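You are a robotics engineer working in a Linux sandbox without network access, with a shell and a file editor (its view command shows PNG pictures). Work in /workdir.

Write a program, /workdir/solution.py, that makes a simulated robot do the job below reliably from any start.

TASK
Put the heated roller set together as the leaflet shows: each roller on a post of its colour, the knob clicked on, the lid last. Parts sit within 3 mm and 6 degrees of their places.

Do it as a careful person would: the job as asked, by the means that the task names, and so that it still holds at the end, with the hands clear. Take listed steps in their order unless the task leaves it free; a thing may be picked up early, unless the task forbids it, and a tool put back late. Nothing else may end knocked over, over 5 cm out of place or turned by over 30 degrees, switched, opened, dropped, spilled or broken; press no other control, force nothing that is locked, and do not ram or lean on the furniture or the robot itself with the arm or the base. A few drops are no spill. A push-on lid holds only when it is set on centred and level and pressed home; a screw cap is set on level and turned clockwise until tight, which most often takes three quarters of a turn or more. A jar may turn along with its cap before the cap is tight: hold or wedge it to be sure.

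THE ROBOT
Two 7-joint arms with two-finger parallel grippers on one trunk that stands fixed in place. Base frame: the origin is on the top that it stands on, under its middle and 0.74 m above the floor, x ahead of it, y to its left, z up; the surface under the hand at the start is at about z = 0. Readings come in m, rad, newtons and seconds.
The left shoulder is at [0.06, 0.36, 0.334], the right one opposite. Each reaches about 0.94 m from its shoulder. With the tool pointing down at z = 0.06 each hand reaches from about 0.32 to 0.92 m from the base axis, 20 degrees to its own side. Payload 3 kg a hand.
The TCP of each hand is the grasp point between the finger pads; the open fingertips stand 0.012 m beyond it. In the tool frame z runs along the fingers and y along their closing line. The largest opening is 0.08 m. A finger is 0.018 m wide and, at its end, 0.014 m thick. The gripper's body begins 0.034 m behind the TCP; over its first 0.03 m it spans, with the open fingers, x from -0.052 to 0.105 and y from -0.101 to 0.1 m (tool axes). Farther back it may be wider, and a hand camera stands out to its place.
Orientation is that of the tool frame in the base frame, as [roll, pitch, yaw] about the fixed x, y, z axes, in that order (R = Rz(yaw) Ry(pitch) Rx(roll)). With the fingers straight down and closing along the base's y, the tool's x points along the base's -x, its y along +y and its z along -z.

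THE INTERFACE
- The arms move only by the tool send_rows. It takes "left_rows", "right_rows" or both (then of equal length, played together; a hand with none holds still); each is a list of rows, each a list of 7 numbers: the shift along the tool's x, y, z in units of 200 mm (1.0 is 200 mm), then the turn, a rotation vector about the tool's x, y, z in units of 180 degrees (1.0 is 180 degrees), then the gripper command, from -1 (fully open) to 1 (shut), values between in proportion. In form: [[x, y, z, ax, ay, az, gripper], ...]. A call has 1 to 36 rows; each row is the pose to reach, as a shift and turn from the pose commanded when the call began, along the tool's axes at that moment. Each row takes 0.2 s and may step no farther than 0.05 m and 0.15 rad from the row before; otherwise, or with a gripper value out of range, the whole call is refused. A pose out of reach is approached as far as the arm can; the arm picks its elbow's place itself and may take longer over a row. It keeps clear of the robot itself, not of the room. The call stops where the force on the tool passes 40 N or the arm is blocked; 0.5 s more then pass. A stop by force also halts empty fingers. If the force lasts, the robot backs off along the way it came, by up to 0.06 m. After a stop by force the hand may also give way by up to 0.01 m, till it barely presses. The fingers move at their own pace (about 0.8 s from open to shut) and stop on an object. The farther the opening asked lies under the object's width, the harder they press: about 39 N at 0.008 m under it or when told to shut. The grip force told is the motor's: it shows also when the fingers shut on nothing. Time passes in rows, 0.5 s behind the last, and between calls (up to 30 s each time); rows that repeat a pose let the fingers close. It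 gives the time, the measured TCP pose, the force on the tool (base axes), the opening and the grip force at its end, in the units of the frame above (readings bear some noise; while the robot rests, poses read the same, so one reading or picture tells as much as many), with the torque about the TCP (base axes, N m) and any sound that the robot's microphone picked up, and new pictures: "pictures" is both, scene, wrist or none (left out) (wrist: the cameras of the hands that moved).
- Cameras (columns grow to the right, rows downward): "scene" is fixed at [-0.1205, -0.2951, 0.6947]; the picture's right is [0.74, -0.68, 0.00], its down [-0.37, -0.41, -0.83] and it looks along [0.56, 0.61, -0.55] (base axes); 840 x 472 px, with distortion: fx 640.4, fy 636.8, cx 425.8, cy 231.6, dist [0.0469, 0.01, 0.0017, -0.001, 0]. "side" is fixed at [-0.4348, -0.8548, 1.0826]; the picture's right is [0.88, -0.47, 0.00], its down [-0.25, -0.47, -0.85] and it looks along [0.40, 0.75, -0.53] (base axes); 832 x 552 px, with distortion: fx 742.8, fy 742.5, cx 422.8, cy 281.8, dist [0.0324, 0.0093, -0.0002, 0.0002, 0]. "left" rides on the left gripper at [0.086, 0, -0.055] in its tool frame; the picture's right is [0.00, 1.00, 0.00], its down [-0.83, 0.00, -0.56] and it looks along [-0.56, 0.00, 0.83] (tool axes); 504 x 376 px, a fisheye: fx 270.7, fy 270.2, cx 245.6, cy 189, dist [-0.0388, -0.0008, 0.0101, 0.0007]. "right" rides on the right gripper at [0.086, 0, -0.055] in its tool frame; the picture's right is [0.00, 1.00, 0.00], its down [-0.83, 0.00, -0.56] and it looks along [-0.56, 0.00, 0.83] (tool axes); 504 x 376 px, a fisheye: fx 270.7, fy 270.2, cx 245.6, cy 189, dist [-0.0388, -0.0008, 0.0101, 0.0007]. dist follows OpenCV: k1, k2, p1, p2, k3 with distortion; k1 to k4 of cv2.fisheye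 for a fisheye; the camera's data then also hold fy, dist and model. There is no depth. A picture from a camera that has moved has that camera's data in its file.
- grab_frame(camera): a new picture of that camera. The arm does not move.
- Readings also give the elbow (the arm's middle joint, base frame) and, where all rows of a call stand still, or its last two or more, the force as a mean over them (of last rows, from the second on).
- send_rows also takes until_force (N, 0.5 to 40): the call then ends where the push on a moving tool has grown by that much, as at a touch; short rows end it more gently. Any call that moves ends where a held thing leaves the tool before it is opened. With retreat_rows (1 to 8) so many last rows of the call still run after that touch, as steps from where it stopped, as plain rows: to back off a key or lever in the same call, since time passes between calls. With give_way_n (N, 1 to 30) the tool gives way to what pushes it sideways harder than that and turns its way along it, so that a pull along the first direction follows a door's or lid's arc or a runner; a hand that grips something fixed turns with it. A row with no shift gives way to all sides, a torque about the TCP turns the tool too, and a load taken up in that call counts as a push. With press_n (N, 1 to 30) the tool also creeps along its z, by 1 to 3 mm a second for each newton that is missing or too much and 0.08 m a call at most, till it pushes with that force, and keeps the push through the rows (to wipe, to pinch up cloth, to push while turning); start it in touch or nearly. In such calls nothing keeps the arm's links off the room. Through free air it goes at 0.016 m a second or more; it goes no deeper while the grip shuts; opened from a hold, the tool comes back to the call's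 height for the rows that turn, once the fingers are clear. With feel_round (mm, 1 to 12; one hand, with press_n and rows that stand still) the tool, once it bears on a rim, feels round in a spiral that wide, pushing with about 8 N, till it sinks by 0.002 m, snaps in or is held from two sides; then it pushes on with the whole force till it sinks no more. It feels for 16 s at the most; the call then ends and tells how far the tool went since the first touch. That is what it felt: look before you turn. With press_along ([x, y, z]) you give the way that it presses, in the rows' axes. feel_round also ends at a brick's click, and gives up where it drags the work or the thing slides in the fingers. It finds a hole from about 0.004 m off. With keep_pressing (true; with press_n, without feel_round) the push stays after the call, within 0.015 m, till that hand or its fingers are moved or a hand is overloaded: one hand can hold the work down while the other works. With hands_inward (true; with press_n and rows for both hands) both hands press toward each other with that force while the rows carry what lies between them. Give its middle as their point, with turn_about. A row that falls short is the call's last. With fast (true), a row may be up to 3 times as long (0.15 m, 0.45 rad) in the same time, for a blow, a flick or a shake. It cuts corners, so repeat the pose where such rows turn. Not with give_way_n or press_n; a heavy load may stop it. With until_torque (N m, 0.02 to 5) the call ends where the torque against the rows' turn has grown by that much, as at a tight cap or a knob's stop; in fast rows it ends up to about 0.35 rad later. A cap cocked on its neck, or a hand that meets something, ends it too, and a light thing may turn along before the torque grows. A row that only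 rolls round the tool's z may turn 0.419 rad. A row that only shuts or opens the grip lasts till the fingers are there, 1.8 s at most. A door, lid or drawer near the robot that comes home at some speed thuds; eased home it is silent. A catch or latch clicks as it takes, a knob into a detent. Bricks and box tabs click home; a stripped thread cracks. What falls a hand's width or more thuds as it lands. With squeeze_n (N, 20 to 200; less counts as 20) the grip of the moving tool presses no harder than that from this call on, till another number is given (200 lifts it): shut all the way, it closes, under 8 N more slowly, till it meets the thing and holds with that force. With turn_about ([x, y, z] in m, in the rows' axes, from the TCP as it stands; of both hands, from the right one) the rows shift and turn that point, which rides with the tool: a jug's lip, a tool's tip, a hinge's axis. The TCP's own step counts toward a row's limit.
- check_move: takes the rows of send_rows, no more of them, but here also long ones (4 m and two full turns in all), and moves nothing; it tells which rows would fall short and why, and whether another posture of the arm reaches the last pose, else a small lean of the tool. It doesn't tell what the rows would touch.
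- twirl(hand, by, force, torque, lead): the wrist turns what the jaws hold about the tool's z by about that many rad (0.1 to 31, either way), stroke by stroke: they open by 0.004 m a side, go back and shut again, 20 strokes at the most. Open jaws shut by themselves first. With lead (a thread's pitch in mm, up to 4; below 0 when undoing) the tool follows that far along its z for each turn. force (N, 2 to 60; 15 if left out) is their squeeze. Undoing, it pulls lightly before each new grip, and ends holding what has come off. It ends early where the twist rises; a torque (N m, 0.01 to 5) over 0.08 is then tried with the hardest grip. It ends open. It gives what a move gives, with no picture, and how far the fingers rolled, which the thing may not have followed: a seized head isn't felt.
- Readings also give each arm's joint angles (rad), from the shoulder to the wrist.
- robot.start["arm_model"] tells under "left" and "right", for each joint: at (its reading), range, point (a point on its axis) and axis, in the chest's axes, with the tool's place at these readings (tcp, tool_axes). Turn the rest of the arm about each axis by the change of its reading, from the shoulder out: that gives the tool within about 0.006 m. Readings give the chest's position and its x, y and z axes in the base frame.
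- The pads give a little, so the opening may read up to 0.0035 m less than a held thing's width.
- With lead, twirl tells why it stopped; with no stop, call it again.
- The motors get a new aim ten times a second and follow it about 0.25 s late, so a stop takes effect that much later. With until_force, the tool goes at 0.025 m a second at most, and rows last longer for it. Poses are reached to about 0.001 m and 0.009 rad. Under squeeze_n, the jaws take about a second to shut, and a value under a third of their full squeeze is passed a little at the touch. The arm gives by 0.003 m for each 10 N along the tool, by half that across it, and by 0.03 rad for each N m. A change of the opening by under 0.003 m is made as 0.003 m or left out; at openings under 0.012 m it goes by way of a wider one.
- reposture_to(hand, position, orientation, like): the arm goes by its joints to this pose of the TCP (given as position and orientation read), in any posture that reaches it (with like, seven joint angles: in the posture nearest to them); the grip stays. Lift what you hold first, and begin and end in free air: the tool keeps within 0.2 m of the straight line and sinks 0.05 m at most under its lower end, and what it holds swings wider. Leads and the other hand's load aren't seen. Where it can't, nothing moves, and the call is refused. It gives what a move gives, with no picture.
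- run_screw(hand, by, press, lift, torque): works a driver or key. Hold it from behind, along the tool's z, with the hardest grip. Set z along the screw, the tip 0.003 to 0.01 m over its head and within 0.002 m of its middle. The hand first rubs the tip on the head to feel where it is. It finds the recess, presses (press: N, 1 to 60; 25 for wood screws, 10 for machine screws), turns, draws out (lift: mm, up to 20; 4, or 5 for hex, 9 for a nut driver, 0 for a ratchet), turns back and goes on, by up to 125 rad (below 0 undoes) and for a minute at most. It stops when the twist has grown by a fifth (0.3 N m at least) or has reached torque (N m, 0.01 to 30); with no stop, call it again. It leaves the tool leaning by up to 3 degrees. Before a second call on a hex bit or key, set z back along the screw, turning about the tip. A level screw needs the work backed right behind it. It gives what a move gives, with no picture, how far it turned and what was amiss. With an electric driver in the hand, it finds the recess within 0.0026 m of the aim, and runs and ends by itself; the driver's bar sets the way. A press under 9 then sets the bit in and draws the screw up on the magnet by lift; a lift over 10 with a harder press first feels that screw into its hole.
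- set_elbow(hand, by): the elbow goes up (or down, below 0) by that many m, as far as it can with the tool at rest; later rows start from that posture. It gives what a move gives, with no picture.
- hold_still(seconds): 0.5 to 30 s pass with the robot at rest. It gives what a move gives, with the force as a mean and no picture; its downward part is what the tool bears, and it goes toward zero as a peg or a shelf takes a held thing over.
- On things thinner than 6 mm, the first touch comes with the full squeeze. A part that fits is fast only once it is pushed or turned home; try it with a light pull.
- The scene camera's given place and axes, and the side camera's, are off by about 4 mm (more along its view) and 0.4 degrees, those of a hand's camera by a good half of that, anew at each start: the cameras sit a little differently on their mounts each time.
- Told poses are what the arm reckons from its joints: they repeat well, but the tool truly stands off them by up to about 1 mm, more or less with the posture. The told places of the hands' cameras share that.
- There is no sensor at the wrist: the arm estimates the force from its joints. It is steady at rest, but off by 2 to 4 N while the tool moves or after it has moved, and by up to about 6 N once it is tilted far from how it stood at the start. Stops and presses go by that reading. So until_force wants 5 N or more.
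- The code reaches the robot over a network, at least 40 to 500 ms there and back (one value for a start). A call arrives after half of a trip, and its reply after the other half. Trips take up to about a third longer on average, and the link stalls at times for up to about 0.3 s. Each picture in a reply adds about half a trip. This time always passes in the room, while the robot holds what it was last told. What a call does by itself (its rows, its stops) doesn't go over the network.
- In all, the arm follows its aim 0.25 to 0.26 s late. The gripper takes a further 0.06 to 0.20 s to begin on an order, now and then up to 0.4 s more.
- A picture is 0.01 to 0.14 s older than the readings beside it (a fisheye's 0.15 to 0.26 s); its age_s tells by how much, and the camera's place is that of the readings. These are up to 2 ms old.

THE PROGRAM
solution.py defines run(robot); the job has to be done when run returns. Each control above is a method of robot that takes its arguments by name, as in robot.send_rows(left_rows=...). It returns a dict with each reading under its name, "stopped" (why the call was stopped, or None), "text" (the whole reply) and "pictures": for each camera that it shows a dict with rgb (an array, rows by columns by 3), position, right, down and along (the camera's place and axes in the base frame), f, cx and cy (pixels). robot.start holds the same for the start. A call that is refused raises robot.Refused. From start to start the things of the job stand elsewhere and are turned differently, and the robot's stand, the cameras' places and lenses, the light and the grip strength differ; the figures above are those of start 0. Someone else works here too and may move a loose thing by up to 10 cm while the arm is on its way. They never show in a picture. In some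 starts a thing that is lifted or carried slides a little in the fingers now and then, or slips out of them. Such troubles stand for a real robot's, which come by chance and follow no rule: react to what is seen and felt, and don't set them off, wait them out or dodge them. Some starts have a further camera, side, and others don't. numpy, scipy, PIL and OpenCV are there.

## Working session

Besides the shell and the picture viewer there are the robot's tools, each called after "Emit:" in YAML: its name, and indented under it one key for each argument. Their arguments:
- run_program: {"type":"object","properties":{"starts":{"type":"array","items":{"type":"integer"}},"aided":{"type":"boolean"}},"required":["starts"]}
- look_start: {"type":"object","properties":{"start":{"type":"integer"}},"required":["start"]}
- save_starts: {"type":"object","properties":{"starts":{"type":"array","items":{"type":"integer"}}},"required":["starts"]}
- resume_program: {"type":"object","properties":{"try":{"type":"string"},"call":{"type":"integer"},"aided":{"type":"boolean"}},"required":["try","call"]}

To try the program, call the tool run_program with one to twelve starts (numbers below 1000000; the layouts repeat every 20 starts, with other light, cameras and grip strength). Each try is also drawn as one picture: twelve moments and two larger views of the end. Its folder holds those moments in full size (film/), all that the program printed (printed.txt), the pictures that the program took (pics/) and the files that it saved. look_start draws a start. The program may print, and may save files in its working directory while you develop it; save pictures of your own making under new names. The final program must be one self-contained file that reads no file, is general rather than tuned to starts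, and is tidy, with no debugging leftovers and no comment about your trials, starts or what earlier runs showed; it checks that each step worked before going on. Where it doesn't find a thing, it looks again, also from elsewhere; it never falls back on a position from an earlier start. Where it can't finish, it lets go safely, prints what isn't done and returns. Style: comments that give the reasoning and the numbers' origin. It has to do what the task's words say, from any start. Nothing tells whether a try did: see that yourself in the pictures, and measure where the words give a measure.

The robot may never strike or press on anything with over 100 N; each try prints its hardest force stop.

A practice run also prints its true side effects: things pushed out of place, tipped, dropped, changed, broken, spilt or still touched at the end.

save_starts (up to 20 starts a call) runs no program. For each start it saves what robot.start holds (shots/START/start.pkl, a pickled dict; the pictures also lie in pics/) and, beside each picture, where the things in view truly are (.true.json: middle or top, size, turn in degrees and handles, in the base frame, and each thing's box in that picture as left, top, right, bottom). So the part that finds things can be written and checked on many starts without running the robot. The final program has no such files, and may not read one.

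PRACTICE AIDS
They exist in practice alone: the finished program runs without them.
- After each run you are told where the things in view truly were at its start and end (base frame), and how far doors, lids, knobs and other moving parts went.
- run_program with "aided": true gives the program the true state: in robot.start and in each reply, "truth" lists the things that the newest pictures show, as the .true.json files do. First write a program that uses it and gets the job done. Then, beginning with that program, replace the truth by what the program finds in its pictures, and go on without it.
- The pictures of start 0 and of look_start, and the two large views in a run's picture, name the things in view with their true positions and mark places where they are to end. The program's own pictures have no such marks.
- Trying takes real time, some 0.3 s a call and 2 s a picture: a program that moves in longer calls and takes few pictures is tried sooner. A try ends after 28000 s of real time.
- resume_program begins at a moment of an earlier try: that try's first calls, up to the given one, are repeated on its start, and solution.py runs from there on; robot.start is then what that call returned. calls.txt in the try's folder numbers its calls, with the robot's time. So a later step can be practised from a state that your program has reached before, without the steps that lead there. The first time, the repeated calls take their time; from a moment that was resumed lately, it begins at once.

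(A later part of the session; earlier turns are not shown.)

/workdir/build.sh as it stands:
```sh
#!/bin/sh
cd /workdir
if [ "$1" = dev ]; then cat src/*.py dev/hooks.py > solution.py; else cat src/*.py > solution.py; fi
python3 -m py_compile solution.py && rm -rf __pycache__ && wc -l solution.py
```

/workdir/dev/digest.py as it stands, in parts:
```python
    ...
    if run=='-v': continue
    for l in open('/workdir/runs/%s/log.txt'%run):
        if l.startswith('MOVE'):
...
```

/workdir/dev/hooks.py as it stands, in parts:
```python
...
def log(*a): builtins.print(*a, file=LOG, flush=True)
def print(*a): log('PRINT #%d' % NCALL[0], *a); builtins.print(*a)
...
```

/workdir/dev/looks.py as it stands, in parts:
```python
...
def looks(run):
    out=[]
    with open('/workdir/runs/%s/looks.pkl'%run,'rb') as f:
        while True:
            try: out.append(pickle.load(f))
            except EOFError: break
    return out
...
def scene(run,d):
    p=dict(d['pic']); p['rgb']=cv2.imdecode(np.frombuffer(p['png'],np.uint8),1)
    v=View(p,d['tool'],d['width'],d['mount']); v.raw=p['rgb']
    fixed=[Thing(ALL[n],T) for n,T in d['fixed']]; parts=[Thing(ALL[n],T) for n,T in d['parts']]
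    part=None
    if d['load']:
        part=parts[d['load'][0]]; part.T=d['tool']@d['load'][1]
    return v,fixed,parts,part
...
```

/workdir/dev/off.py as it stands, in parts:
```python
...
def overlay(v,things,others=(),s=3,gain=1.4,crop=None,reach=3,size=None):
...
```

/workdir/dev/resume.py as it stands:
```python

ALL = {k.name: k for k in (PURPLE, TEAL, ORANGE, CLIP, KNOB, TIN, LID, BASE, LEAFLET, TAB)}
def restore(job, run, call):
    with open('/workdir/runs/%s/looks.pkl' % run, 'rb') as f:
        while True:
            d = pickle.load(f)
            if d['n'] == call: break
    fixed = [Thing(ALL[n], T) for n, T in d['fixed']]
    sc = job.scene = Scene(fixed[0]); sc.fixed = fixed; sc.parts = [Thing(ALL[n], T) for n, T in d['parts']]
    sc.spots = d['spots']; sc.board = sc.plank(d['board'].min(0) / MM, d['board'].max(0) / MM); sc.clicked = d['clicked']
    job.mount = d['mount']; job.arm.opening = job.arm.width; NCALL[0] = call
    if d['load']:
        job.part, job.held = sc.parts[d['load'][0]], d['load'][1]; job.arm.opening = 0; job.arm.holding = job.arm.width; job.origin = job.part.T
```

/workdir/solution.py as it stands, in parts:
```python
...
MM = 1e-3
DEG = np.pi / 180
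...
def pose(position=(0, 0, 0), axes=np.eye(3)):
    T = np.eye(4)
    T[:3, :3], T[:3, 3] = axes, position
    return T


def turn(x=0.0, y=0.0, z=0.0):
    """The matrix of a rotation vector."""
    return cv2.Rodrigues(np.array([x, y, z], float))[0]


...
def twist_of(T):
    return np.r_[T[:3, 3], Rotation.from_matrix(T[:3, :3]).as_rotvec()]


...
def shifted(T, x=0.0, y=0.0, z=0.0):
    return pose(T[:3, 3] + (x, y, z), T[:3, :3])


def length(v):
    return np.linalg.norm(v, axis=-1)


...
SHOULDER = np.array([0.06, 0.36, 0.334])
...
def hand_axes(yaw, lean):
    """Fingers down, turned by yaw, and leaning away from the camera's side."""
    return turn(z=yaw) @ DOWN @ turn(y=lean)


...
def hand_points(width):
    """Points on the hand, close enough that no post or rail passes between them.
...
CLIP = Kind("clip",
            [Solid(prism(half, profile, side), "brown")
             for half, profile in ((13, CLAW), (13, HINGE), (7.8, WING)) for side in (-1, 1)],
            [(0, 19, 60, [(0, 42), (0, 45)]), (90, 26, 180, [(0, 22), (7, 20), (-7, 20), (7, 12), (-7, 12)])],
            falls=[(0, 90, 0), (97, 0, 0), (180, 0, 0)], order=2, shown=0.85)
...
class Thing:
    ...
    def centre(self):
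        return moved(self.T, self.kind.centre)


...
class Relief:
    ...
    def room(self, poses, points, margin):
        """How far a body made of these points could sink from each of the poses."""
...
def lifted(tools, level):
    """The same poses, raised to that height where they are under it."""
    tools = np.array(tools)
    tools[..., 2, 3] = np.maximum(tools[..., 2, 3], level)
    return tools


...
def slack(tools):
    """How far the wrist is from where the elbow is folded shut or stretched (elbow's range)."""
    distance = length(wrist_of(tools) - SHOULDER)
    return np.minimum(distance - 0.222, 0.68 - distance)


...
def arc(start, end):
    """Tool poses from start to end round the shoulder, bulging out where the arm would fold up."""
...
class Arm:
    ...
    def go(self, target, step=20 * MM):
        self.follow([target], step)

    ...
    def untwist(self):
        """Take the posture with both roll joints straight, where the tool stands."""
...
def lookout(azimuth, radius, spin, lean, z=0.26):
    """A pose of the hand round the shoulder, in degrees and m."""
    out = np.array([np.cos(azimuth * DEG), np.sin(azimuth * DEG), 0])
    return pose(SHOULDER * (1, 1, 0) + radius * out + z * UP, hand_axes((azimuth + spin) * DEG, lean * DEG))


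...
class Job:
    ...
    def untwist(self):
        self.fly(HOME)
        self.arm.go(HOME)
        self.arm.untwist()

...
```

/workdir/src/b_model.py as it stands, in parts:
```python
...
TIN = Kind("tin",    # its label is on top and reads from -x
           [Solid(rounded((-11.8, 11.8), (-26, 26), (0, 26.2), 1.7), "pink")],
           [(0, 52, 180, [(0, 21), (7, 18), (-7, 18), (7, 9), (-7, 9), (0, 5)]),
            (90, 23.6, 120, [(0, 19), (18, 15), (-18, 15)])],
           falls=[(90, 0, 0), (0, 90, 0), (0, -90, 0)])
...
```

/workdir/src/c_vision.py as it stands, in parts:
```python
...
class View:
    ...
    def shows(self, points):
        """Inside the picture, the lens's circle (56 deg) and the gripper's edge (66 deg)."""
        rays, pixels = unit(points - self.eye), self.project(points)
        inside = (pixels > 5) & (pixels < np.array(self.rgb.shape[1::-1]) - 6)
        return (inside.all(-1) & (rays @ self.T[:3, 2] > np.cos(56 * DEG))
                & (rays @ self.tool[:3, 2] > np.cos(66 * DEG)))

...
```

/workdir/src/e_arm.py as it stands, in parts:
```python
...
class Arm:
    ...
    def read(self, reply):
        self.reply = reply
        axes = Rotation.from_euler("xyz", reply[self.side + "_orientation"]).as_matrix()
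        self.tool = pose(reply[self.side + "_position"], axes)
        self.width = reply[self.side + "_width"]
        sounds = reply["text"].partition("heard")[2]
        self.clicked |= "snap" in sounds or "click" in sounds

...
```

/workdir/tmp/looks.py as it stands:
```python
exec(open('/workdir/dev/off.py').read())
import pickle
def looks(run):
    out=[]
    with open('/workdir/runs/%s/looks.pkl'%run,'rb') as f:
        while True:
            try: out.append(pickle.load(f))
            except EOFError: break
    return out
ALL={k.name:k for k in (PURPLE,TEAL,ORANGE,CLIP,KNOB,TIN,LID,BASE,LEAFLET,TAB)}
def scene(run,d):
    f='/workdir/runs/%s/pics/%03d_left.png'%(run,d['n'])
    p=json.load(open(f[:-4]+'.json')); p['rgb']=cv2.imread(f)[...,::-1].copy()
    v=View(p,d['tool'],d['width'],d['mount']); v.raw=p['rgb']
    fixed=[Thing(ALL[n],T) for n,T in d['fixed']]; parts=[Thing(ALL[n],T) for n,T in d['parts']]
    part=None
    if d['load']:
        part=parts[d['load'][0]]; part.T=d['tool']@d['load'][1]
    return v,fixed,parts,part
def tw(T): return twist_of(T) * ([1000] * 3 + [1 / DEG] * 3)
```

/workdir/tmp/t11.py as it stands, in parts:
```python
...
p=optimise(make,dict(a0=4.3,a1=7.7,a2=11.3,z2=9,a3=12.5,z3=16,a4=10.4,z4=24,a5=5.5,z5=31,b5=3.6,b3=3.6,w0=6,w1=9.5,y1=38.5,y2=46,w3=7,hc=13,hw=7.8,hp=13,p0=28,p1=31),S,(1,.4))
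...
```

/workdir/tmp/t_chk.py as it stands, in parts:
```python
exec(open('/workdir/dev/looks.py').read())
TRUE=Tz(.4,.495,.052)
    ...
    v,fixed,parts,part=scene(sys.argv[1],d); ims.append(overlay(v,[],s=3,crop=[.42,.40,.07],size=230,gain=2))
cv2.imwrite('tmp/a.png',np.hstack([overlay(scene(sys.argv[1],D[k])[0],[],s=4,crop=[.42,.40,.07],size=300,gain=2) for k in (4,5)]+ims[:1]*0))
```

```bash
cd /workdir; cut -c1-700 runs/023_start36/log.txt
```

```text
CWD /workdir/runs/023_start36 270.7
start [0.21, 0.39, 0.0, 2.4, -2.44, -0.39, 1.12] [0.2508, 0.319, 0.5949]
MOVE #527 tin [378. 191.  25.] yaw -90 lean 60 -> [356. -18.  13.] yaw -90 lean -30 STAGE cost 23.1 w52 tcp [-9.  0. 21.] 3.3s
CHECK left hand would fall short: row 1, 2, 3, 4, 5, 6, 7, 8, 9, 10, 11, 12, 13, 14, 15, 16, 17, 18, 19, 20, 21, 22, 23, 24, 25 (row 1: joint 5, 6 at its end (1 is at the shoulder); short by 0.008 m and 0.0 rad; another posture of the arm reaches the last pose)
A left hand would fall short: row 1, 2, 3, 4, 5, 6, 7, 8, 9, 10, 11, 12, 13, 14, 15, 16, 17, 18, 19, 20, 21, 22, 23, 24, 25 (row 1: joint 5, 6 at its end (1 is at the shoulder); short by 0.008 m and 0.0 rad; another posture of the arm reaches the last pose)
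  pose [377.7 185.2 140.5] yaw -90 lean -15
  pose [377.7 185.  140.5] yaw -90 lean -8
  pose [377.7 184.8 140.5] yaw -90 lean -2
  pose [377.7 184.6 140.5] yaw -90 lean 4
  pose [377.8 184.3 140.5] yaw -90 lean 10
  pose [377.8 184.1 140.5] yaw -90 lean 16
  pose [377.8 183.9 140.5] yaw -90 lean 23
  pose [377.8 183.7 140.5] yaw -90 lean 29
  pose [377.8 183.5 140.5] yaw -90 lean 35
  pose [377.8 183.3 140.5] yaw -90 lean 41
  pose [377.8 183.1 140.5] yaw -90 lean 48
  pose [377.8 182.8 140.5] yaw -90 lean 54
  pose [377.9 182.6 140.5] yaw -90 lean 60
CHECK left hand would fall short: row 4, 5, 6, 7, 8, 9, 10, 11, 12, 13, 14 (row 4: joint 5, 6 at its end (1 is at the shoulder); short by 0.003 m and 0.14 rad; another posture of the arm reaches the last pose)
B left hand would fall short: row 4, 5, 6, 7, 8, 9, 10, 11, 12, 13, 14 (row 4: joint 5, 6 at its end (1 is at the shoulder); short by 0.003 m and 0.14 rad; another posture of the arm reaches the last pose)
  #530 t1030 n4 [377.8 185.3 140.8] err [0.1 0.1 0.3] w57.5 F [0.3 0.  0.8]   
[0.37, 0.22, -0.13, 2.38, -2.58, -0.55, 1.34]
CHECK left hand would fall short: row 3, 4, 5, 6, 7, 8, 9, 10, 11, 12 (row 3: joint 5, 6 at its end (1 is at the shoulder); short by 0.002 m and 0.122 rad; another posture of the arm reaches the last pose)
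C 12 left hand would fall short: row 3, 4, 5, 6, 7, 8, 9, 10, 11, 12 (row 3: joint 5, 6 at its end (1 is at the shoulder); short by 0.002 m and 0.122 rad; another posture of the arm reaches the last pose)
  #532 t1032 n2 [376.7 185.1 139.5] err [-1.   0.3 -1. ] w57.5 F [ 0.9 -0.7  1.5]   
[0.7, 0.26, -0.3, 2.31, -2.88, -0.57, 1.76] [0.195, 0.2791, 0.6202]
T the arm fell short clock: 1032.3
left_position: [0.3769, 0.185, 0.1384]
left_orientation: [3.128, 0.059, 1.569]
left_contact_force: [0.3, -0.7, 1.9]
left_ft_torque: [0.0, 0.0, 0.07]
left_width: 0.0575
left_grasp_force: 0.1
left_joint angles: [0.778, 0.262, -0.368, 2.306, -2.876, -0.569, 1.77]
left_elbow: [0.1922, 0.2709, 0.6191]
left hand out of reach, approached as far as the arm can: row 1 (row 1: joint 5, 6 at its end (1 is at the shoulder); short by 0.003 m and 0.14 rad)
right_position: [0.4197, -0.3999, 0.3303]
right_orientation: [3.142, 0.0, 3.14]
right_contact_force: [-1.1, -0.1, -0.2]
right_ft_torque: [0.17, -0.31, -0.2]
right_width: 0.0799
right_grasp_force: 0.1
right_joint angles: [0.229, -0.611, -0.314, 2.632, -0.201, 1.103, 0.061]
right_elbow: [-0.0477, -0.411, 0.6381]
left joints allow a turn about the tool's z of: [5.236, -0.349]
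chest position: [-0.0002, -0.0, 0.3339]
chest axes: [[1.0, 0.0, 0.0], [0.0, 1.0, 0.0], [0.0, 0.0, 1.0]]
CHECK left hand would fall short: row 1, 2, 3, 4 (row 1: joint 5, 6 at its end (1 is at the shoulder); short by 0.01 m and 0.017 rad; another posture of the arm reaches the last pose)
D left hand would fall short: row 1, 2, 3, 4 (row 1: joint 5, 6 at its end (1 is at the shoulder); short by 0.01 m and 0.017 rad; another posture of the arm reaches the last pose)
E every row is in reach
  #536 t1034 n3 [377.3 184.4 140.2] err [-0.4 -0.8 -0.3] w57.5 F [1.1 1.2 2. ]   
back [0.55, 0.23, -0.32, 2.4, -2.5, -0.56, 1.24]
PRINT #537 The hand stays where it is: the arm fell short
PRINT #537 Not done: tin, lid
END calls 537 cpu 5 real 10
```

```bash
cd /workdir; cat > tmp/v1.py <<'EOF'
exec(open('/workdir/dev/looks.py').read())
run='022_start39'; L=looks(run)
ims=[]
for d in L:
    if d['n']<428 or d['n']>840: continue
    v,fixed,parts,held=scene(run,d)
    tin=[p for p in parts if p.kind is TIN]
    if d['stage']=='survey' and d['n'] not in range(429,445): continue
    c=tin[0].centre if tin and d['stage']!='survey' else np.array([.481,.057,.013])
    if not v.shows(c[None])[0]: continue
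    im=overlay(v,[],s=3,crop=c,size=150,gain=1.5)
    cv2.putText(im,'%d %s'%(d['n'],d['stage']),(4,16),0,.55,(255,255,255),1); ims.append(im)
while len(ims)%5: ims.append(ims[0]*0)
cv2.imwrite('tmp/a.png',np.vstack([np.hstack(ims[k:k+5]) for k in range(0,len(ims),5)]))
EOF
python3 tmp/v1.py
```

```text
(no output)
```

View /workdir/tmp/a.png

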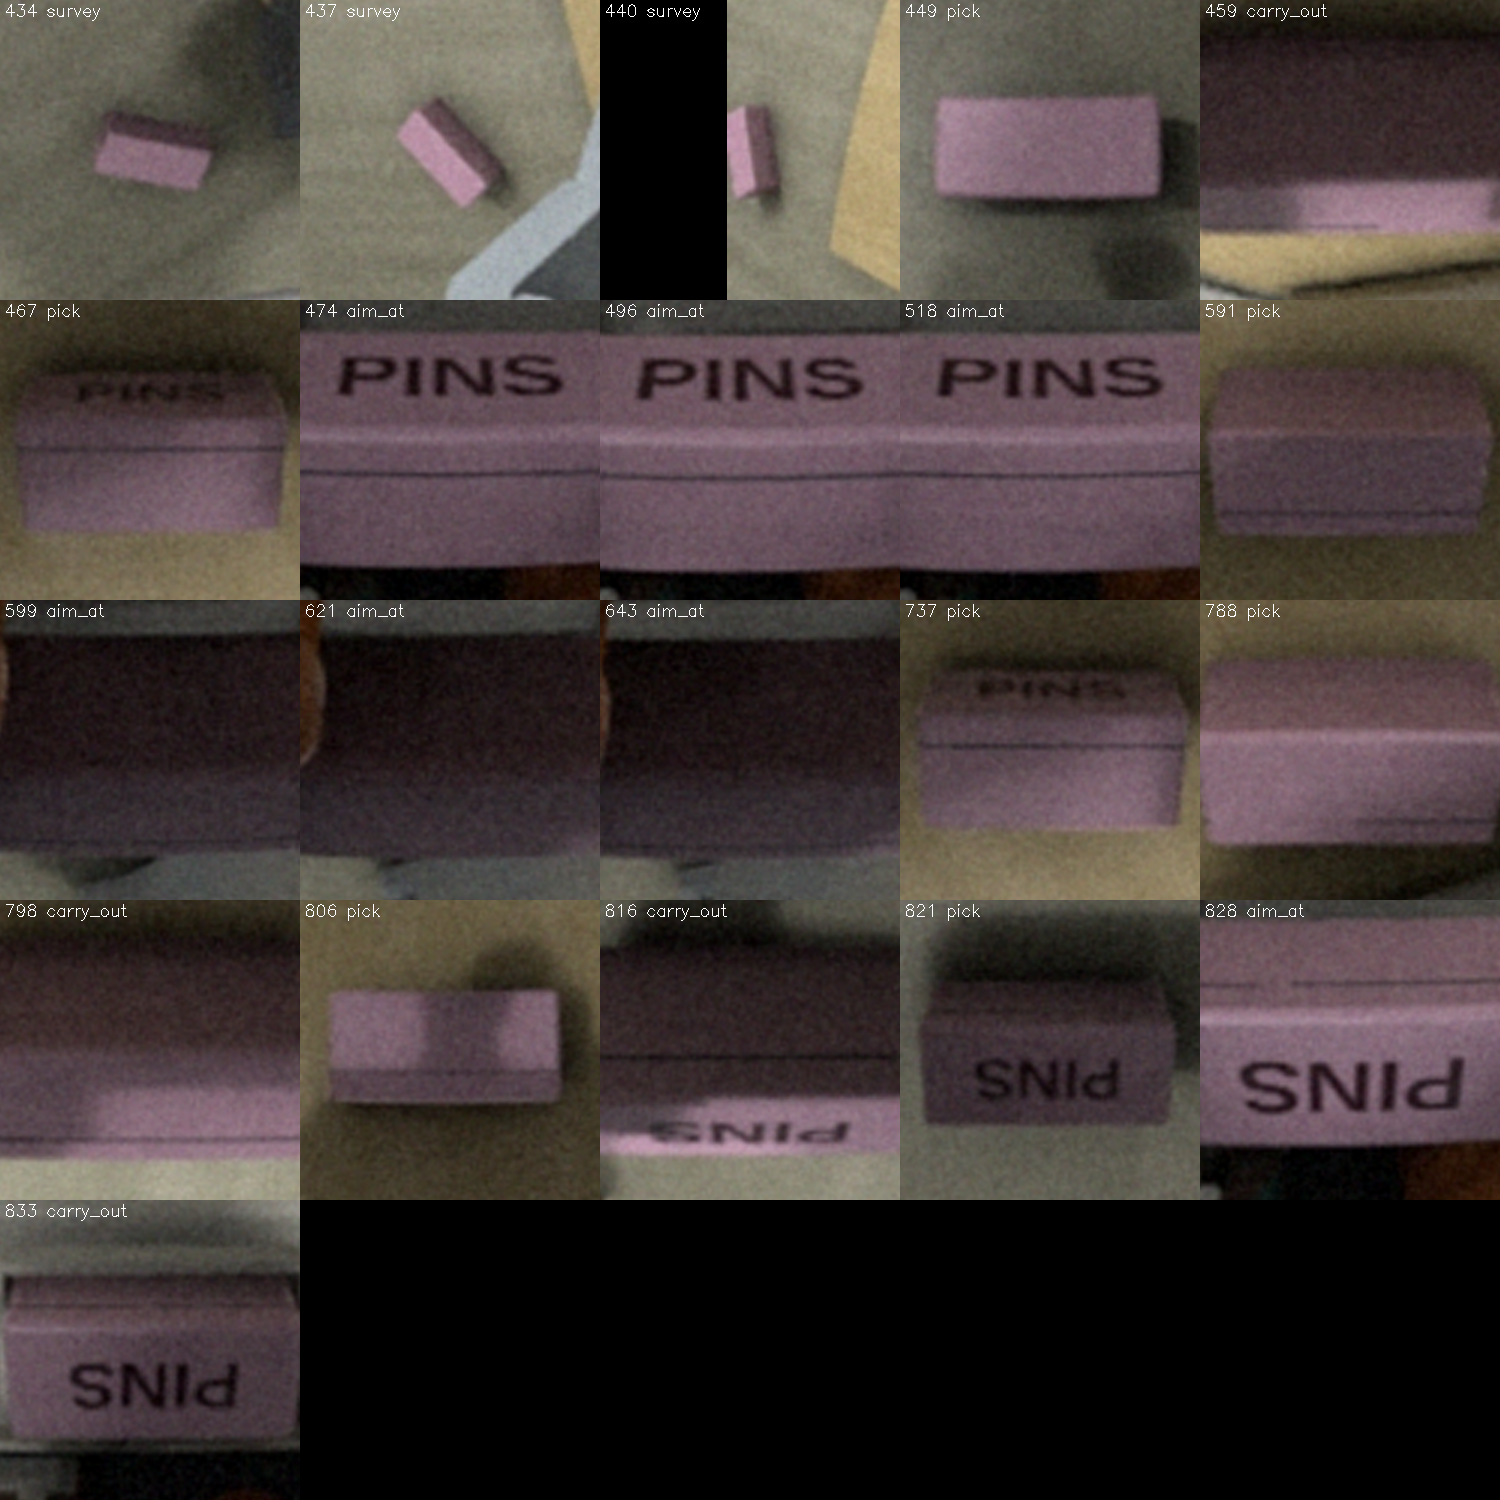

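```bash
cd /workdir; grep '^MOVE' runs/022_start37/log.txt | cut -c1-150; echo; for s in 020_start32 020_start33 020_start34 020_start35 022_start3[6-9] 022_start4[0-5]; do for r in runs/$s; do echo "== $r"; grep -E '^(STOPPED|PRINT)' $r/log.txt | cut -c1-175 | sed 's/the commanded pose is now the measured one//' | grep -v 'slipped out'; done; done
```

```text
MOVE #34 purple roller [441. 320.  45.] yaw -26 lean -0 -> [465. 588.  85.] yaw 45 lean 0 final cost 0.1 w35 tcp [ 0.  0. 57.] 2.9s
MOVE #50 purple roller [441. 182.  45.] yaw -47 lean -0 -> [465. 541.  85.] yaw 45 lean 0 final cost 1.1 w35 tcp [ 0.  0. 57.] 2.0s
MOVE #66 purple roller [297. 251.  45.] yaw -31 lean 20 -> [465. 494.  85.] yaw -45 lean 20 final cost 2.5 w35 tcp [ 1. -1. 57.] 1.4s
MOVE #82 purple roller [225. 182.  45.] yaw -57 lean 25 -> [465. 447.  85.] yaw -45 lean 25 final cost 3.7 w35 tcp [ 3. -2. 60.] 1.3s
MOVE #98 teal roller [441. 251.  45.] yaw -24 lean -0 -> [422. 588.  85.] yaw 30 lean 0 final cost 0.0 w29 tcp [ 0.  0. 57.] 2.5s
MOVE #114 teal roller [369. 251.  45.] yaw -42 lean -0 -> [422. 541.  85.] yaw 45 lean 0 final cost 1.7 w29 tcp [ 0.  0. 57.] 1.9s
MOVE #130 teal roller [297. 182.  45.] yaw -44 lean 5 -> [422. 494.  85.] yaw 45 lean 5 final cost 4.8 w29 tcp [ 0. -0. 57.] 1.6s
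MOVE #146 teal roller [225. 320.  45.] yaw -47 lean 40 -> [422. 447.  85.] yaw -30 lean 40 final cost 16.4 w29 tcp [ 3. -4. 59.] 1.7s
MOVE #162 orange roller [369. 182.  45.] yaw -44 lean 5 -> [384. 588.  84.] yaw 15 lean 5 final cost 0.1 w24 tcp [ 0. -0. 57.] 2.5s
MOVE #178 orange roller [369. 320.  45.] yaw -23 lean 10 -> [384. 541.  85.] yaw 15 lean 10 final cost 1.3 w24 tcp [ 0. -0. 57.] 2.1s
MOVE #194 orange roller [297. 320.  45.] yaw -13 lean 25 -> [384. 494.  85.] yaw -0 lean 25 final cost 3.0 w24 tcp [ 2. -0. 57.] 1.7s
MOVE #210 orange roller [225. 251.  45.] yaw -39 lean 30 -> [384. 447.  85.] yaw -0 lean 30 final cost 5.5 w24 tcp [ 1. -1. 56.] 1.4s
MOVE #226 clip [242. 590.  37.] yaw 97 lean 15 -> [470. 400.  77.] yaw -0 lean 15 final cost 4.6 w19 tcp [ 2.  0. 50.] 1.6s
MOVE #242 clip [241. 530.  37.] yaw 92 lean 30 -> [398. 237.  37.] yaw -30 lean 30 STAGE cost 12.4 w19 tcp [ 2.  0. 45.] 7.0s
MOVE #256 clip [398. 237.  37.] yaw -30 lean 5 -> [440. 400.  77.] yaw -0 lean 5 final cost 1.1 w19 tcp [ 0.  0. 46.] 1.5s
MOVE #273 clip [241. 470.  37.] yaw 92 lean 40 -> [398. 237.  37.] yaw -30 lean 40 STAGE cost 16.7 w19 tcp [ 3.  0. 45.] 4.9s
MOVE #288 clip [398. 237.  37.] yaw -30 lean 0 -> [410. 400.  77.] yaw -0 lean -0 final cost 1.5 w19 tcp [ 0.  0. 50.] 1.4s
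MOVE #305 clip [240. 410.  37.] yaw 91 lean 55 -> [398. 237.  37.] yaw -30 lean 55 STAGE cost 31.0 w19 tcp [ 7.  0. 47.] 2.9s
MOVE #319 clip [398. 237.  37.] yaw -30 lean 5 -> [380. 400.  77.] yaw -0 lean 5 final cost 1.1 w19 tcp [ 0.  0. 46.] 1.2s
MOVE #336 knob [220. 765.  21.] yaw -3 lean -15 -> [328. 575.  61.] yaw -30 lean -15 final cost 3.4 w26 tcp [-2.  0. 21.] 1.4s
MOVE #361 tin [219. 680.  26.] yaw 1 lean -10 -> [448.  78.  13.] yaw -60 lean -10 STAGE cost 14.1 w52 tcp [-1.  0. 25.] 3.5s
MOVE #377 tin [448.  78.  13.] yaw -60 lean 10 -> [328. 425.  67.] yaw -0 lean 10 final cost 5.5 w52 tcp [ 1.  0. 29.] 1.2s
MOVE #407 lid [385. 727.  59.] yaw 0 lean -0 -> [424. 495. 100.] yaw 90 lean 0 final cost 0.8 w16 tcp [ 0.  0. 89.] 1.1s

== runs/020_start32
PRINT #431 The set is together.
== runs/020_start33
PRINT #428 The set is together.
== runs/020_start34
PRINT #86 Setback: the purple roller isn't where it was
PRINT #444 The set is together.
== runs/020_start35
PRINT #446 The set is together.
== runs/022_start36
STOPPED #109 stopped in row 4 (left hand): the held thing left the tool;  [0.4411, 0.2517, 0.1359] 0.0 
STOPPED #411 stopped in row 13 (left hand): the held thing left the tool;  [0.3972, 0.3516, 0.1424] 0.0085 : thud
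STOPPED #435 stopped in row 18 (left hand): the held thing left the tool;  [0.3949, 0.2313, 0.0885] 0.036 
PRINT #470 Setback: the fingers didn't close on the tin
PRINT #529 Setback: the arm fell short
PRINT #530 Setback: the arm fell short
PRINT #531 Setback: the arm fell short
PRINT #534 Setback: the arm fell short
PRINT #537 The hand stays where it is: the arm fell short
PRINT #537 Not done: tin, lid
== runs/022_start37
PRINT #426 The set is together.
== runs/022_start38
PRINT #431 The set is together.
== runs/022_start39
STOPPED #171 stopped in row 4 (left hand): the held thing left the tool;  [0.23, 0.3167, 0.1366] 0.0 
STOPPED #428 stopped in row 3 (left hand): the held thing left the tool;  [0.4558, 0.1422, 0.1423] 0.0 : thud
PRINT #554 Setback: the tin doesn't go home
PRINT #679 Setback: the tin doesn't go home
PRINT #741 Setback: the fingers didn't close on the tin
PRINT #867 The set is together.
== runs/022_start40
PRINT #426 The set is together.
== runs/022_start41
PRINT #425 The set is together.
== runs/022_start42
STOPPED #138 stopped in row 4 (left hand): the held thing left the tool;  [0.2968, 0.1813, 0.1448] 0.0 
STOPPED #161 stopped in row 4 (left hand): the held thing left the tool;  [0.2962, 0.1822, 0.1406] 0.0 
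PRINT #481 The set is together.
== runs/022_start43
STOPPED #316 stopped in row 5 (left hand): the held thing left the tool;  [0.2389, 0.4168, 0.1549] 0.0 
PRINT #331 Setback: no clip can be gripped
PRINT #357 Setback: no clip can be gripped
PRINT #400 Setback: no clip can be gripped
PRINT #442 Setback: no clip can be gripped
PRINT #485 Setback: no clip can be gripped
PRINT #527 Setback: no clip can be gripped
PRINT #530 Not done: clip, knob, tin, lid
== runs/022_start44
PRINT #423 The set is together.
== runs/022_start45
PRINT #38 Setback: the purple roller isn't where it was
PRINT #440 The set is together.
```

```bash
cd /workdir; cat > tmp/v2.py <<'EOF'
exec(open('/workdir/dev/looks.py').read())
run='022_start43'; L=looks(run)
ims=[]
n0=[int(l.split()[1][1:]) for l in open('runs/%s/log.txt'%run) if l.startswith('STOPPED')][-1]
print(n0)
for d in L:
    if d['n']<n0-8: continue
    v,fixed,parts,held=scene(run,d)
    c=np.array([.24,.375,.025])
    if not v.shows(c[None])[0]: continue
    im=overlay(v,[],s=3,crop=c,size=160,gain=1.5)
    cv2.putText(im,'%d %s'%(d['n'],d['stage']),(4,16),0,.55,(255,255,255),1); ims.append(im)
ims=ims[:8]
while len(ims)%4: ims.append(ims[0]*0)
cv2.imwrite('tmp/a.png',np.vstack([np.hstack(ims[k:k+4]) for k in range(0,len(ims),4)]))
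EOF
python3 tmp/v2.py
```

```text
316
```

View /workdir/tmp/a.png

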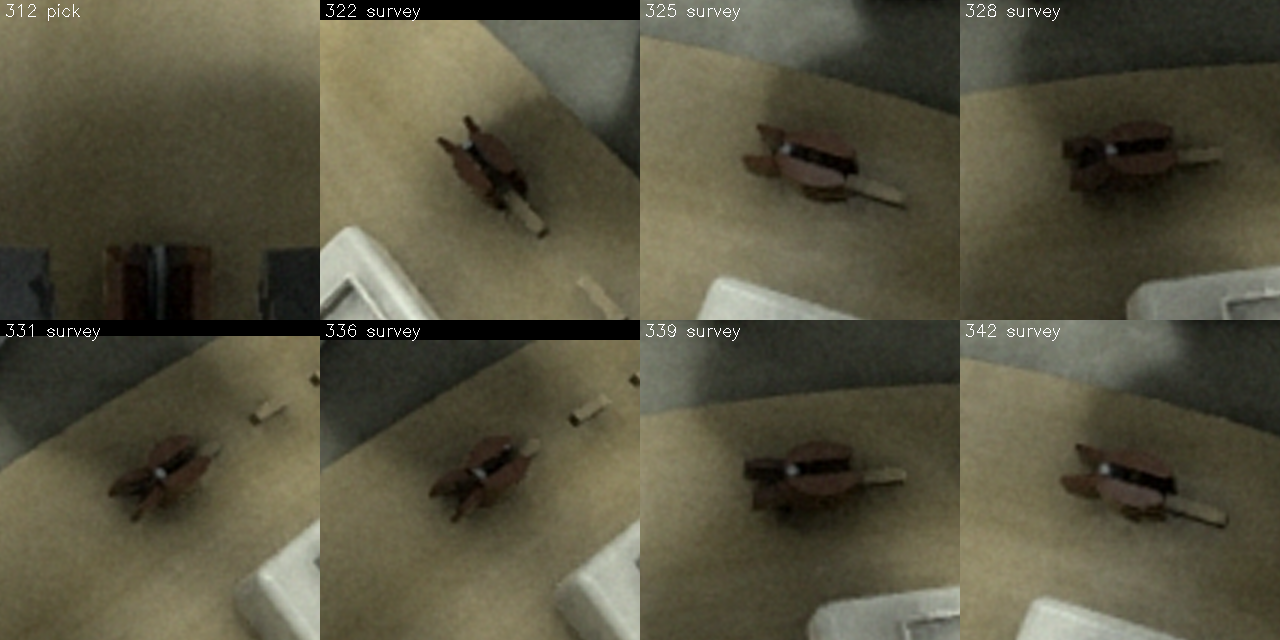

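```bash
cd /workdir; cat > tmp/p43.py <<'EOF'

def _work(job):
    restore(job, '022_start43', 331)
    arm, r = job.arm, job.robot
    J = lambda: np.round(arm.reply['left_joint angles'], 2).tolist()
    raw = r._r
    job.untwist()
    def rep(T, like):
        arm.read(r.reposture_to(hand='left', position=T[:3, 3].tolist(), orientation=Rotation.from_matrix(T[:3, :3]).as_euler('xyz').tolist(), like=like))
        log('rep', J(), arm.reply['left_elbow'], arm.reply['clock'], arm.reply['stopped'], arm.tool[:3, 3] * 1000)
    for sign in (1, -1):
        P = lookout(-30, 0.33, 0, 0, 0.16); arm.go(P); log(J(), arm.reply['clock'])
        F = lookout(-30, 0.33, 180, 12, 0.16)
        rep(F, [0.52, 0.2, 0, 2.3, sign * 2.7, -0.4, 0])
        arm.go(shifted(F, z=-0.02)); log(J(), arm.reply['left_elbow'])
        F = arm.tool
        def path(a, b, n=6):
            # polar, spin centred on 135
            def polar(T):
                out = T[:3, 3] - SHOULDER; az = np.arctan2(out[1], out[0]); yaw = np.arctan2(-T[0, 1], T[1, 1])
                spin = (yaw - az + 45 * DEG) % (2 * np.pi) - 45 * DEG
                return np.r_[az, spin, length(out[:2]), T[2, 3], twist_of(pose(axes=hand_axes(yaw, 0).T @ T[:3, :3]))[3:]]
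            A, B = polar(a), polar(b); out = []
            for s in np.linspace(0, 1, n + 1)[1:]:
                az, spin, rad, z, *lean = A + s * (B - A)
                out.append(pose(SHOULDER * (1, 1, 0) + (rad * np.cos(az), rad * np.sin(az), z), hand_axes(az + spin, 0) @ turn(*lean)))
            return out
        why = {}
        for x in (0.19, 0.24, 0.28):
            for y in (0.28, 0.36, 0.44, 0.52):
                s = ''
                az = np.arctan2(y - .36, x - .06)
                for spin in range(0, 300, 30):
                    G = pose((x, y, 0.03), hand_axes(az + spin * DEG, 0)); H = lifted(G, 0.13)
                    rows = path(F, H) + [G, H] + path(H, F)
                    t = raw.check_move(**arm.rows(rows))['text']
                    if 'every row is in reach' in t: s += '.'
                    else:
                        k = t.partition('(row ')[2]; key = k.partition(':')[2].partition(';')[0][:50]
                        s += why.setdefault(key, chr(97 + len(why))) + k.partition(':')[0]
                    s = s.ljust(4 * (spin // 30 + 1))
                log(sign, '%.2f %.2f' % (x, y), s)
        log(why)
        rep(P, [0.52, -0.5, 0, 2.75, 0, 0.85, 0])
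Job.work = _work
EOF
./build.sh dev; cat dev/resume.py tmp/p43.py >> solution.py
```

```text
1351 solution.py
```

Emit:
resume_program:
  try: "022_start43"
  call: 331

```text
start 43: the program ran to its end; ended at 719 s after 252 calls; force stops 0; side effects: none; picture: runs/024_start43/film.png
truly, at the start (base frame, m): large heated roller middle [0.225, 0.182, 0.043], turned -90.0 degrees; large heated roller middle [0.297, 0.251, 0.043], turned -90.0 degrees; large heated roller middle [0.441, 0.32, 0.043], turned -90.0 degrees; large heated roller middle [0.441, 0.182, 0.043], turned -90.0 degrees; medium heated roller middle [0.225, 0.32, 0.043], turned -90.0 degrees; medium heated roller middle [0.297, 0.182, 0.043], turned -90.0 degrees; medium heated roller middle [0.369, 0.251, 0.043], turned -90.0 degrees; medium heated roller middle [0.441, 0.251, 0.043], turned -90.0 degrees; small heated roller middle [0.225, 0.251, 0.043], turned -90.0 degrees; small heated roller middle [0.297, 0.32, 0.043], turned -90.0 degrees; small heated roller middle [0.369, 0.32, 0.043], turned -90.0 degrees; small heated roller middle [0.369, 0.182, 0.043], turned -90.0 degrees; claw clip middle [0.24, 0.59, 0.035], turned -90.0 degrees; claw clip middle [0.24, 0.53, 0.035], turned -90.0 degrees; claw clip middle [0.24, 0.47, 0.035], turned -90.0 degrees; claw clip middle [0.24, 0.41, 0.035], turned -90.0 degrees
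truly, at the end (base frame, m): large heated roller middle [0.465, 0.447, 0.083], turned -70.0 degrees; large heated roller middle [0.466, 0.494, 0.083], turned -100.0 degrees; large heated roller middle [0.465, 0.588, 0.083], turned -23.0 degrees; large heated roller middle [0.465, 0.542, 0.083], turned 1.0 degrees; medium heated roller middle [0.423, 0.447, 0.083], turned -82.0 degrees; medium heated roller middle [0.423, 0.494, 0.083], turned 3.0 degrees; medium heated roller middle [0.422, 0.541, 0.083], turned -15.0 degrees; medium heated roller middle [0.423, 0.588, 0.083], turned -23.0 degrees; small heated roller middle [0.384, 0.447, 0.083], turned -49.0 degrees; small heated roller middle [0.384, 0.493, 0.083], turned -64.0 degrees; small heated roller middle [0.384, 0.541, 0.083], turned -47.0 degrees; small heated roller middle [0.384, 0.588, 0.083], turned -27.0 degrees; claw clip middle [0.469, 0.4, 0.075], turned -180.0 degrees; claw clip middle [0.439, 0.4, 0.075], turned -180.0 degrees; claw clip middle [0.409, 0.4, 0.075], turned -180.0 degrees; claw clip middle [0.24, 0.375, 0.025], turned -166.0 degrees
Not done: clip, knob, tin, lid
```

```bash
cd /workdir; cut -c1-400 runs/024_start43/log.txt
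```

```text
CWD /workdir/runs/024_start43 270.7
  #332 t667 n8 [398.3 236.5 260.3] err [ 0.  -0.4  0.3] w50.4 F [ 0.  -0.6 -0.7]   
  #333 t668 n1 [398.7 237.  260.4] err [0.4 0.1 0.4] w50.4 F [ 0.2 -0.3 -0.2]   
REPOSTURE [0.192, -0.332, 0.182, 2.578, -0.007, 1.143, -0.253]
  #335 t671 n7 [345.9 195.8 160.3] err [0.1 0.8 0.3] w50.4 F [-0.2 -1.7 -1.7]   
[0.3, -0.33, 0.26, 2.94, 0.17, 0.52, -0.12] 670.7
REPOSTURE [-0.951, 0.291, 1.7, 2.604, 2.368, -0.485, 0.88]
rep [-0.95, 0.29, 1.7, 2.6, 2.37, -0.48, 0.88] [0.1729, 0.378, 0.6401] 674.5 None [345.8 195.  159.9]
  #337 t675 n1 [345.8 194.9 140. ] err [ 0.  -0.1  0. ] w50.4 F [ 0.  -0.3 -0.6]   
[-0.78, 0.26, 1.52, 2.62, 2.33, -0.42, 0.93] [0.1781, 0.3611, 0.6378]
1 0.19 0.28 a5  a5  a5  a5  a6  a5  a6  a6  a6  a6  
1 0.19 0.36 a5  a5  a5  a5  a4  a4  a5  a5  a5  a5  
1 0.19 0.44 a5  a5  a5  a5  a5  a5  a5  a6  a6  a6  
1 0.19 0.52 b8  b8  b8  b8  b8  b8  b8  c8  .   .   
1 0.24 0.28 a7  b7  b7  a7  b7  .   .   c8  .   a7  
1 0.24 0.36 a6  a7  a6  a7  a6  a6  a7  a7  a7  a7  
1 0.24 0.44 a7  b7  b7  a7  b7  .   .   c8  .   a7  
1 0.24 0.52 .   .   .   .   .   .   .   .   .   .   
1 0.28 0.28 .   .   .   .   .   .   .   .   .   .   
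1 0.28 0.36 .   .   .   .   .   .   .   .   .   .   
1 0.28 0.44 .   .   .   .   .   .   .   .   .   .   
1 0.28 0.52 .   .   .   .   .   .   .   .   .   .   
{" the arm would meet the robot's body": 'a', ' joint 4 at its end (1 is at the shoulder)': 'b', ' joint 7 at its end (1 is at the shoulder)': 'c'}
REPOSTURE [0.792, -0.328, -0.318, 2.936, -0.208, 0.527, 0.147]
rep [0.79, -0.33, -0.32, 2.94, -0.21, 0.53, 0.15] [0.059, 0.398, 0.658] 694.0 None [345.3 194.6 159.8]
  #339 t695 n1 [346.4 195.6 159.7] err [ 0.6  0.6 -0.3] w50.4 F [ 0.1 -0.3 -0.6]   
[0.79, -0.33, -0.33, 2.94, -0.2, 0.52, 0.13] 694.8
REPOSTURE [1.979, 0.424, -1.723, 2.646, -2.159, -0.571, -1.091]
rep [1.98, 0.42, -1.72, 2.65, -2.16, -0.57, -1.09] [0.0881, 0.2191, 0.6271] 698.2 None [345.5 195.  159.9]
  #341 t699 n1 [346.4 194.8 139.9] err [ 0.6 -0.2 -0.1] w50.4 F [-0.7  0.4 -0.6]   
[1.86, 0.33, -1.59, 2.66, -2.17, -0.46, -1.1] [0.1109, 0.2401, 0.634]
-1 0.19 0.28 a6  a4  a4  a4  a5  a6  a6  a5  a5  a5  
-1 0.19 0.36 a4  a6  a4  a4  a5  a5  a5  a5  a5  a4  
-1 0.19 0.44 a6  a4  a5  a5  a5  a6  a6  a6  a5  a5  
-1 0.19 0.52 .   .   a8  a6  a6  b8  b8  b8  b8  a6  
-1 0.24 0.28 a6  .   b8  a6  a6  a8  a8  a8  a7  a6  
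-1 0.24 0.36 a6  a7  a5  a6  a5  a6  a7  a6  a6  a6  
-1 0.24 0.44 a6  a7  a7  a6  a6  a7  a7  a7  a7  a6  
-1 0.24 0.52 .   .   .   .   .   .   .   .   .   .   
-1 0.28 0.28 .   .   .   .   .   .   .   .   .   .   
-1 0.28 0.36 .   .   .   .   .   .   .   .   .   a7  
-1 0.28 0.44 .   .   .   .   .   .   .   .   .   .   
-1 0.28 0.52 .   .   .   .   .   .   .   .   .   .   
{" the arm would meet the robot's body": 'a', " the arm can't take that pose from this posture": 'b'}
REPOSTURE [0.792, -0.332, -0.321, 2.937, -0.208, 0.527, 0.143]
rep [0.79, -0.33, -0.32, 2.94, -0.21, 0.53, 0.14] [0.0579, 0.399, 0.6581] 716.8 None [345.3 194.8 160.4]
  #343 t719 n6 [399.1 237.5 259.5] err [ 0.8  0.6 -0.5] w50.4 F [ 0.4 -0.6  0.6]   
PRINT #343 Not done: clip, knob, tin, lid
END calls 343 cpu 2 real 79
```

```bash
cd /workdir; cat > tmp/p43.py <<'EOF'

def _work(job):
    restore(job, '022_start43', 331)
    arm, r = job.arm, job.robot
    J = lambda: np.round(arm.reply['left_joint angles'], 2).tolist()
    raw = r._r
    job.untwist()
    sc = job.scene
    sc.parts = [p for p in sc.parts if not (p.kind is CLIP and p.centre[0] < .3)]
    sc.fixed = sc.fixed[:2]
    relief = sc.relief(); hand = hand_points(0.05)
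    def rep(T, like):
        arm.read(r.reposture_to(hand='left', position=T[:3, 3].tolist(), orientation=Rotation.from_matrix(T[:3, :3]).as_euler('xyz').tolist(), like=like))
        log('rep', J(), arm.reply['left_elbow'], arm.reply['clock'], arm.reply['stopped'], arm.tool[:3, 3] * 1000)
    def path(a, b, low, n=6):
        def polar(T):
            out = T[:3, 3] - SHOULDER; az = np.arctan2(out[1], out[0]); yaw = np.arctan2(-T[0, 1], T[1, 1])
            spin = (yaw - az - low * DEG) % (2 * np.pi) + low * DEG
            return np.r_[az, spin, length(out[:2]), T[2, 3], twist_of(pose(axes=hand_axes(yaw, 0).T @ T[:3, :3]))[3:]]
        A, B = polar(a), polar(b); out = []
        for s in np.linspace(0, 1, n + 1)[1:]:
            az, spin, rad, z, *lean = A + s * (B - A)
            out.append(pose(SHOULDER * (1, 1, 0) + (rad * np.cos(az), rad * np.sin(az), z), hand_axes(az + spin, 0) @ turn(*lean)))
        return out
    data = []
    for flipped in (0, 1):
        P = lookout(-30, 0.36, 0, 0, 0.15); arm.go(P); log(J(), arm.reply['clock'])
        if flipped:
            P = lookout(-30, 0.33, 0, 0, 0.16); arm.go(P)
            F = lookout(-30, 0.33, 180, 12, 0.16)
            rep(F, [0.52, 0.2, 0, 2.3, 2.7, -0.4, 0])
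            arm.go(shifted(F, z=-0.02))
        F = arm.tool; low = -45 if flipped else -225
        for x in (0.205, 0.24, 0.27):
            for y in (0.30, 0.37, 0.44, 0.51):
                az = np.arctan2(y - .36, x - .06)
                for lean in range(-30, 51, 10):
                    s = ''
                    for spin in range(low + 15, low + 346, 15):
                        G = pose((x, y, 0.036), hand_axes(az + spin * DEG, lean * DEG)); H = lifted(G, 0.13)
                        radial = lean * np.cos(spin * DEG)
                        if relief.room([G], hand, 3 * MM)[0] < 1.5 * MM: s += '#'; continue
                        if (not -16 < radial < 16 or abs(lean) > 20 or spin % 30) if flipped else slack(G) < -0.075: s += ' '; continue
                        if flipped: rows = path(F, H, low) + [G, H] + path(H, F, low)
                        else: rows = arc(F, H)[1:] + [G] + arc(H, F)
                        t = raw.check_move(**arm.rows(rows))['text']
                        ok = 'every row is in reach' in t
                        k = t.partition('(row ')[2]
                        s += 'O' if ok else 'b' if 'body' in k else 'x'
                        data.append(dict(flipped=flipped, G=G, rows=rows, text=t, spin=spin, lean=lean, q=J()))
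                    if s.strip('# '): log(flipped, '%.3f %.2f %3d' % (x, y, lean), s)
    pickle.dump(data, open('data.pkl', 'wb'))
    rep(P, [0.52, -0.5, 0, 2.75, 0, 0.85, 0])
Job.work = _work
EOF
./build.sh dev; cat dev/resume.py tmp/p43.py >> solution.py
```

```text
1351 solution.py
```

Emit:
resume_program:
  try: "022_start43"
  call: 331

```text
start 43: the program ran to its end; ended at 819 s after 1090 calls; force stops 0; side effects: none; picture: runs/025_start43/film.png
truly, at the start (base frame, m): large heated roller middle [0.225, 0.182, 0.043], turned -90.0 degrees; large heated roller middle [0.297, 0.251, 0.043], turned -90.0 degrees; large heated roller middle [0.441, 0.32, 0.043], turned -90.0 degrees; large heated roller middle [0.441, 0.182, 0.043], turned -90.0 degrees; medium heated roller middle [0.225, 0.32, 0.043], turned -90.0 degrees; medium heated roller middle [0.297, 0.182, 0.043], turned -90.0 degrees; medium heated roller middle [0.369, 0.251, 0.043], turned -90.0 degrees; medium heated roller middle [0.441, 0.251, 0.043], turned -90.0 degrees; small heated roller middle [0.225, 0.251, 0.043], turned -90.0 degrees; small heated roller middle [0.297, 0.32, 0.043], turned -90.0 degrees; small heated roller middle [0.369, 0.32, 0.043], turned -90.0 degrees; small heated roller middle [0.369, 0.182, 0.043], turned -90.0 degrees; claw clip middle [0.24, 0.59, 0.035], turned -90.0 degrees; claw clip middle [0.24, 0.53, 0.035], turned -90.0 degrees; claw clip middle [0.24, 0.47, 0.035], turned -90.0 degrees; claw clip middle [0.24, 0.41, 0.035], turned -90.0 degrees
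truly, at the end (base frame, m): large heated roller middle [0.465, 0.447, 0.083], turned -70.0 degrees; large heated roller middle [0.466, 0.494, 0.083], turned -100.0 degrees; large heated roller middle [0.465, 0.588, 0.083], turned -23.0 degrees; large heated roller middle [0.465, 0.542, 0.083], turned 1.0 degrees; medium heated roller middle [0.423, 0.447, 0.083], turned -82.0 degrees; medium heated roller middle [0.423, 0.494, 0.083], turned 3.0 degrees; medium heated roller middle [0.422, 0.541, 0.083], turned -15.0 degrees; medium heated roller middle [0.423, 0.588, 0.083], turned -23.0 degrees; small heated roller middle [0.384, 0.447, 0.083], turned -49.0 degrees; small heated roller middle [0.384, 0.493, 0.083], turned -64.0 degrees; small heated roller middle [0.384, 0.541, 0.083], turned -47.0 degrees; small heated roller middle [0.384, 0.588, 0.083], turned -27.0 degrees; claw clip middle [0.469, 0.4, 0.075], turned -180.0 degrees; claw clip middle [0.439, 0.4, 0.075], turned -180.0 degrees; claw clip middle [0.409, 0.4, 0.075], turned -180.0 degrees; claw clip middle [0.24, 0.375, 0.025], turned -166.0 degrees
Not done: clip, knob, tin, lid
```

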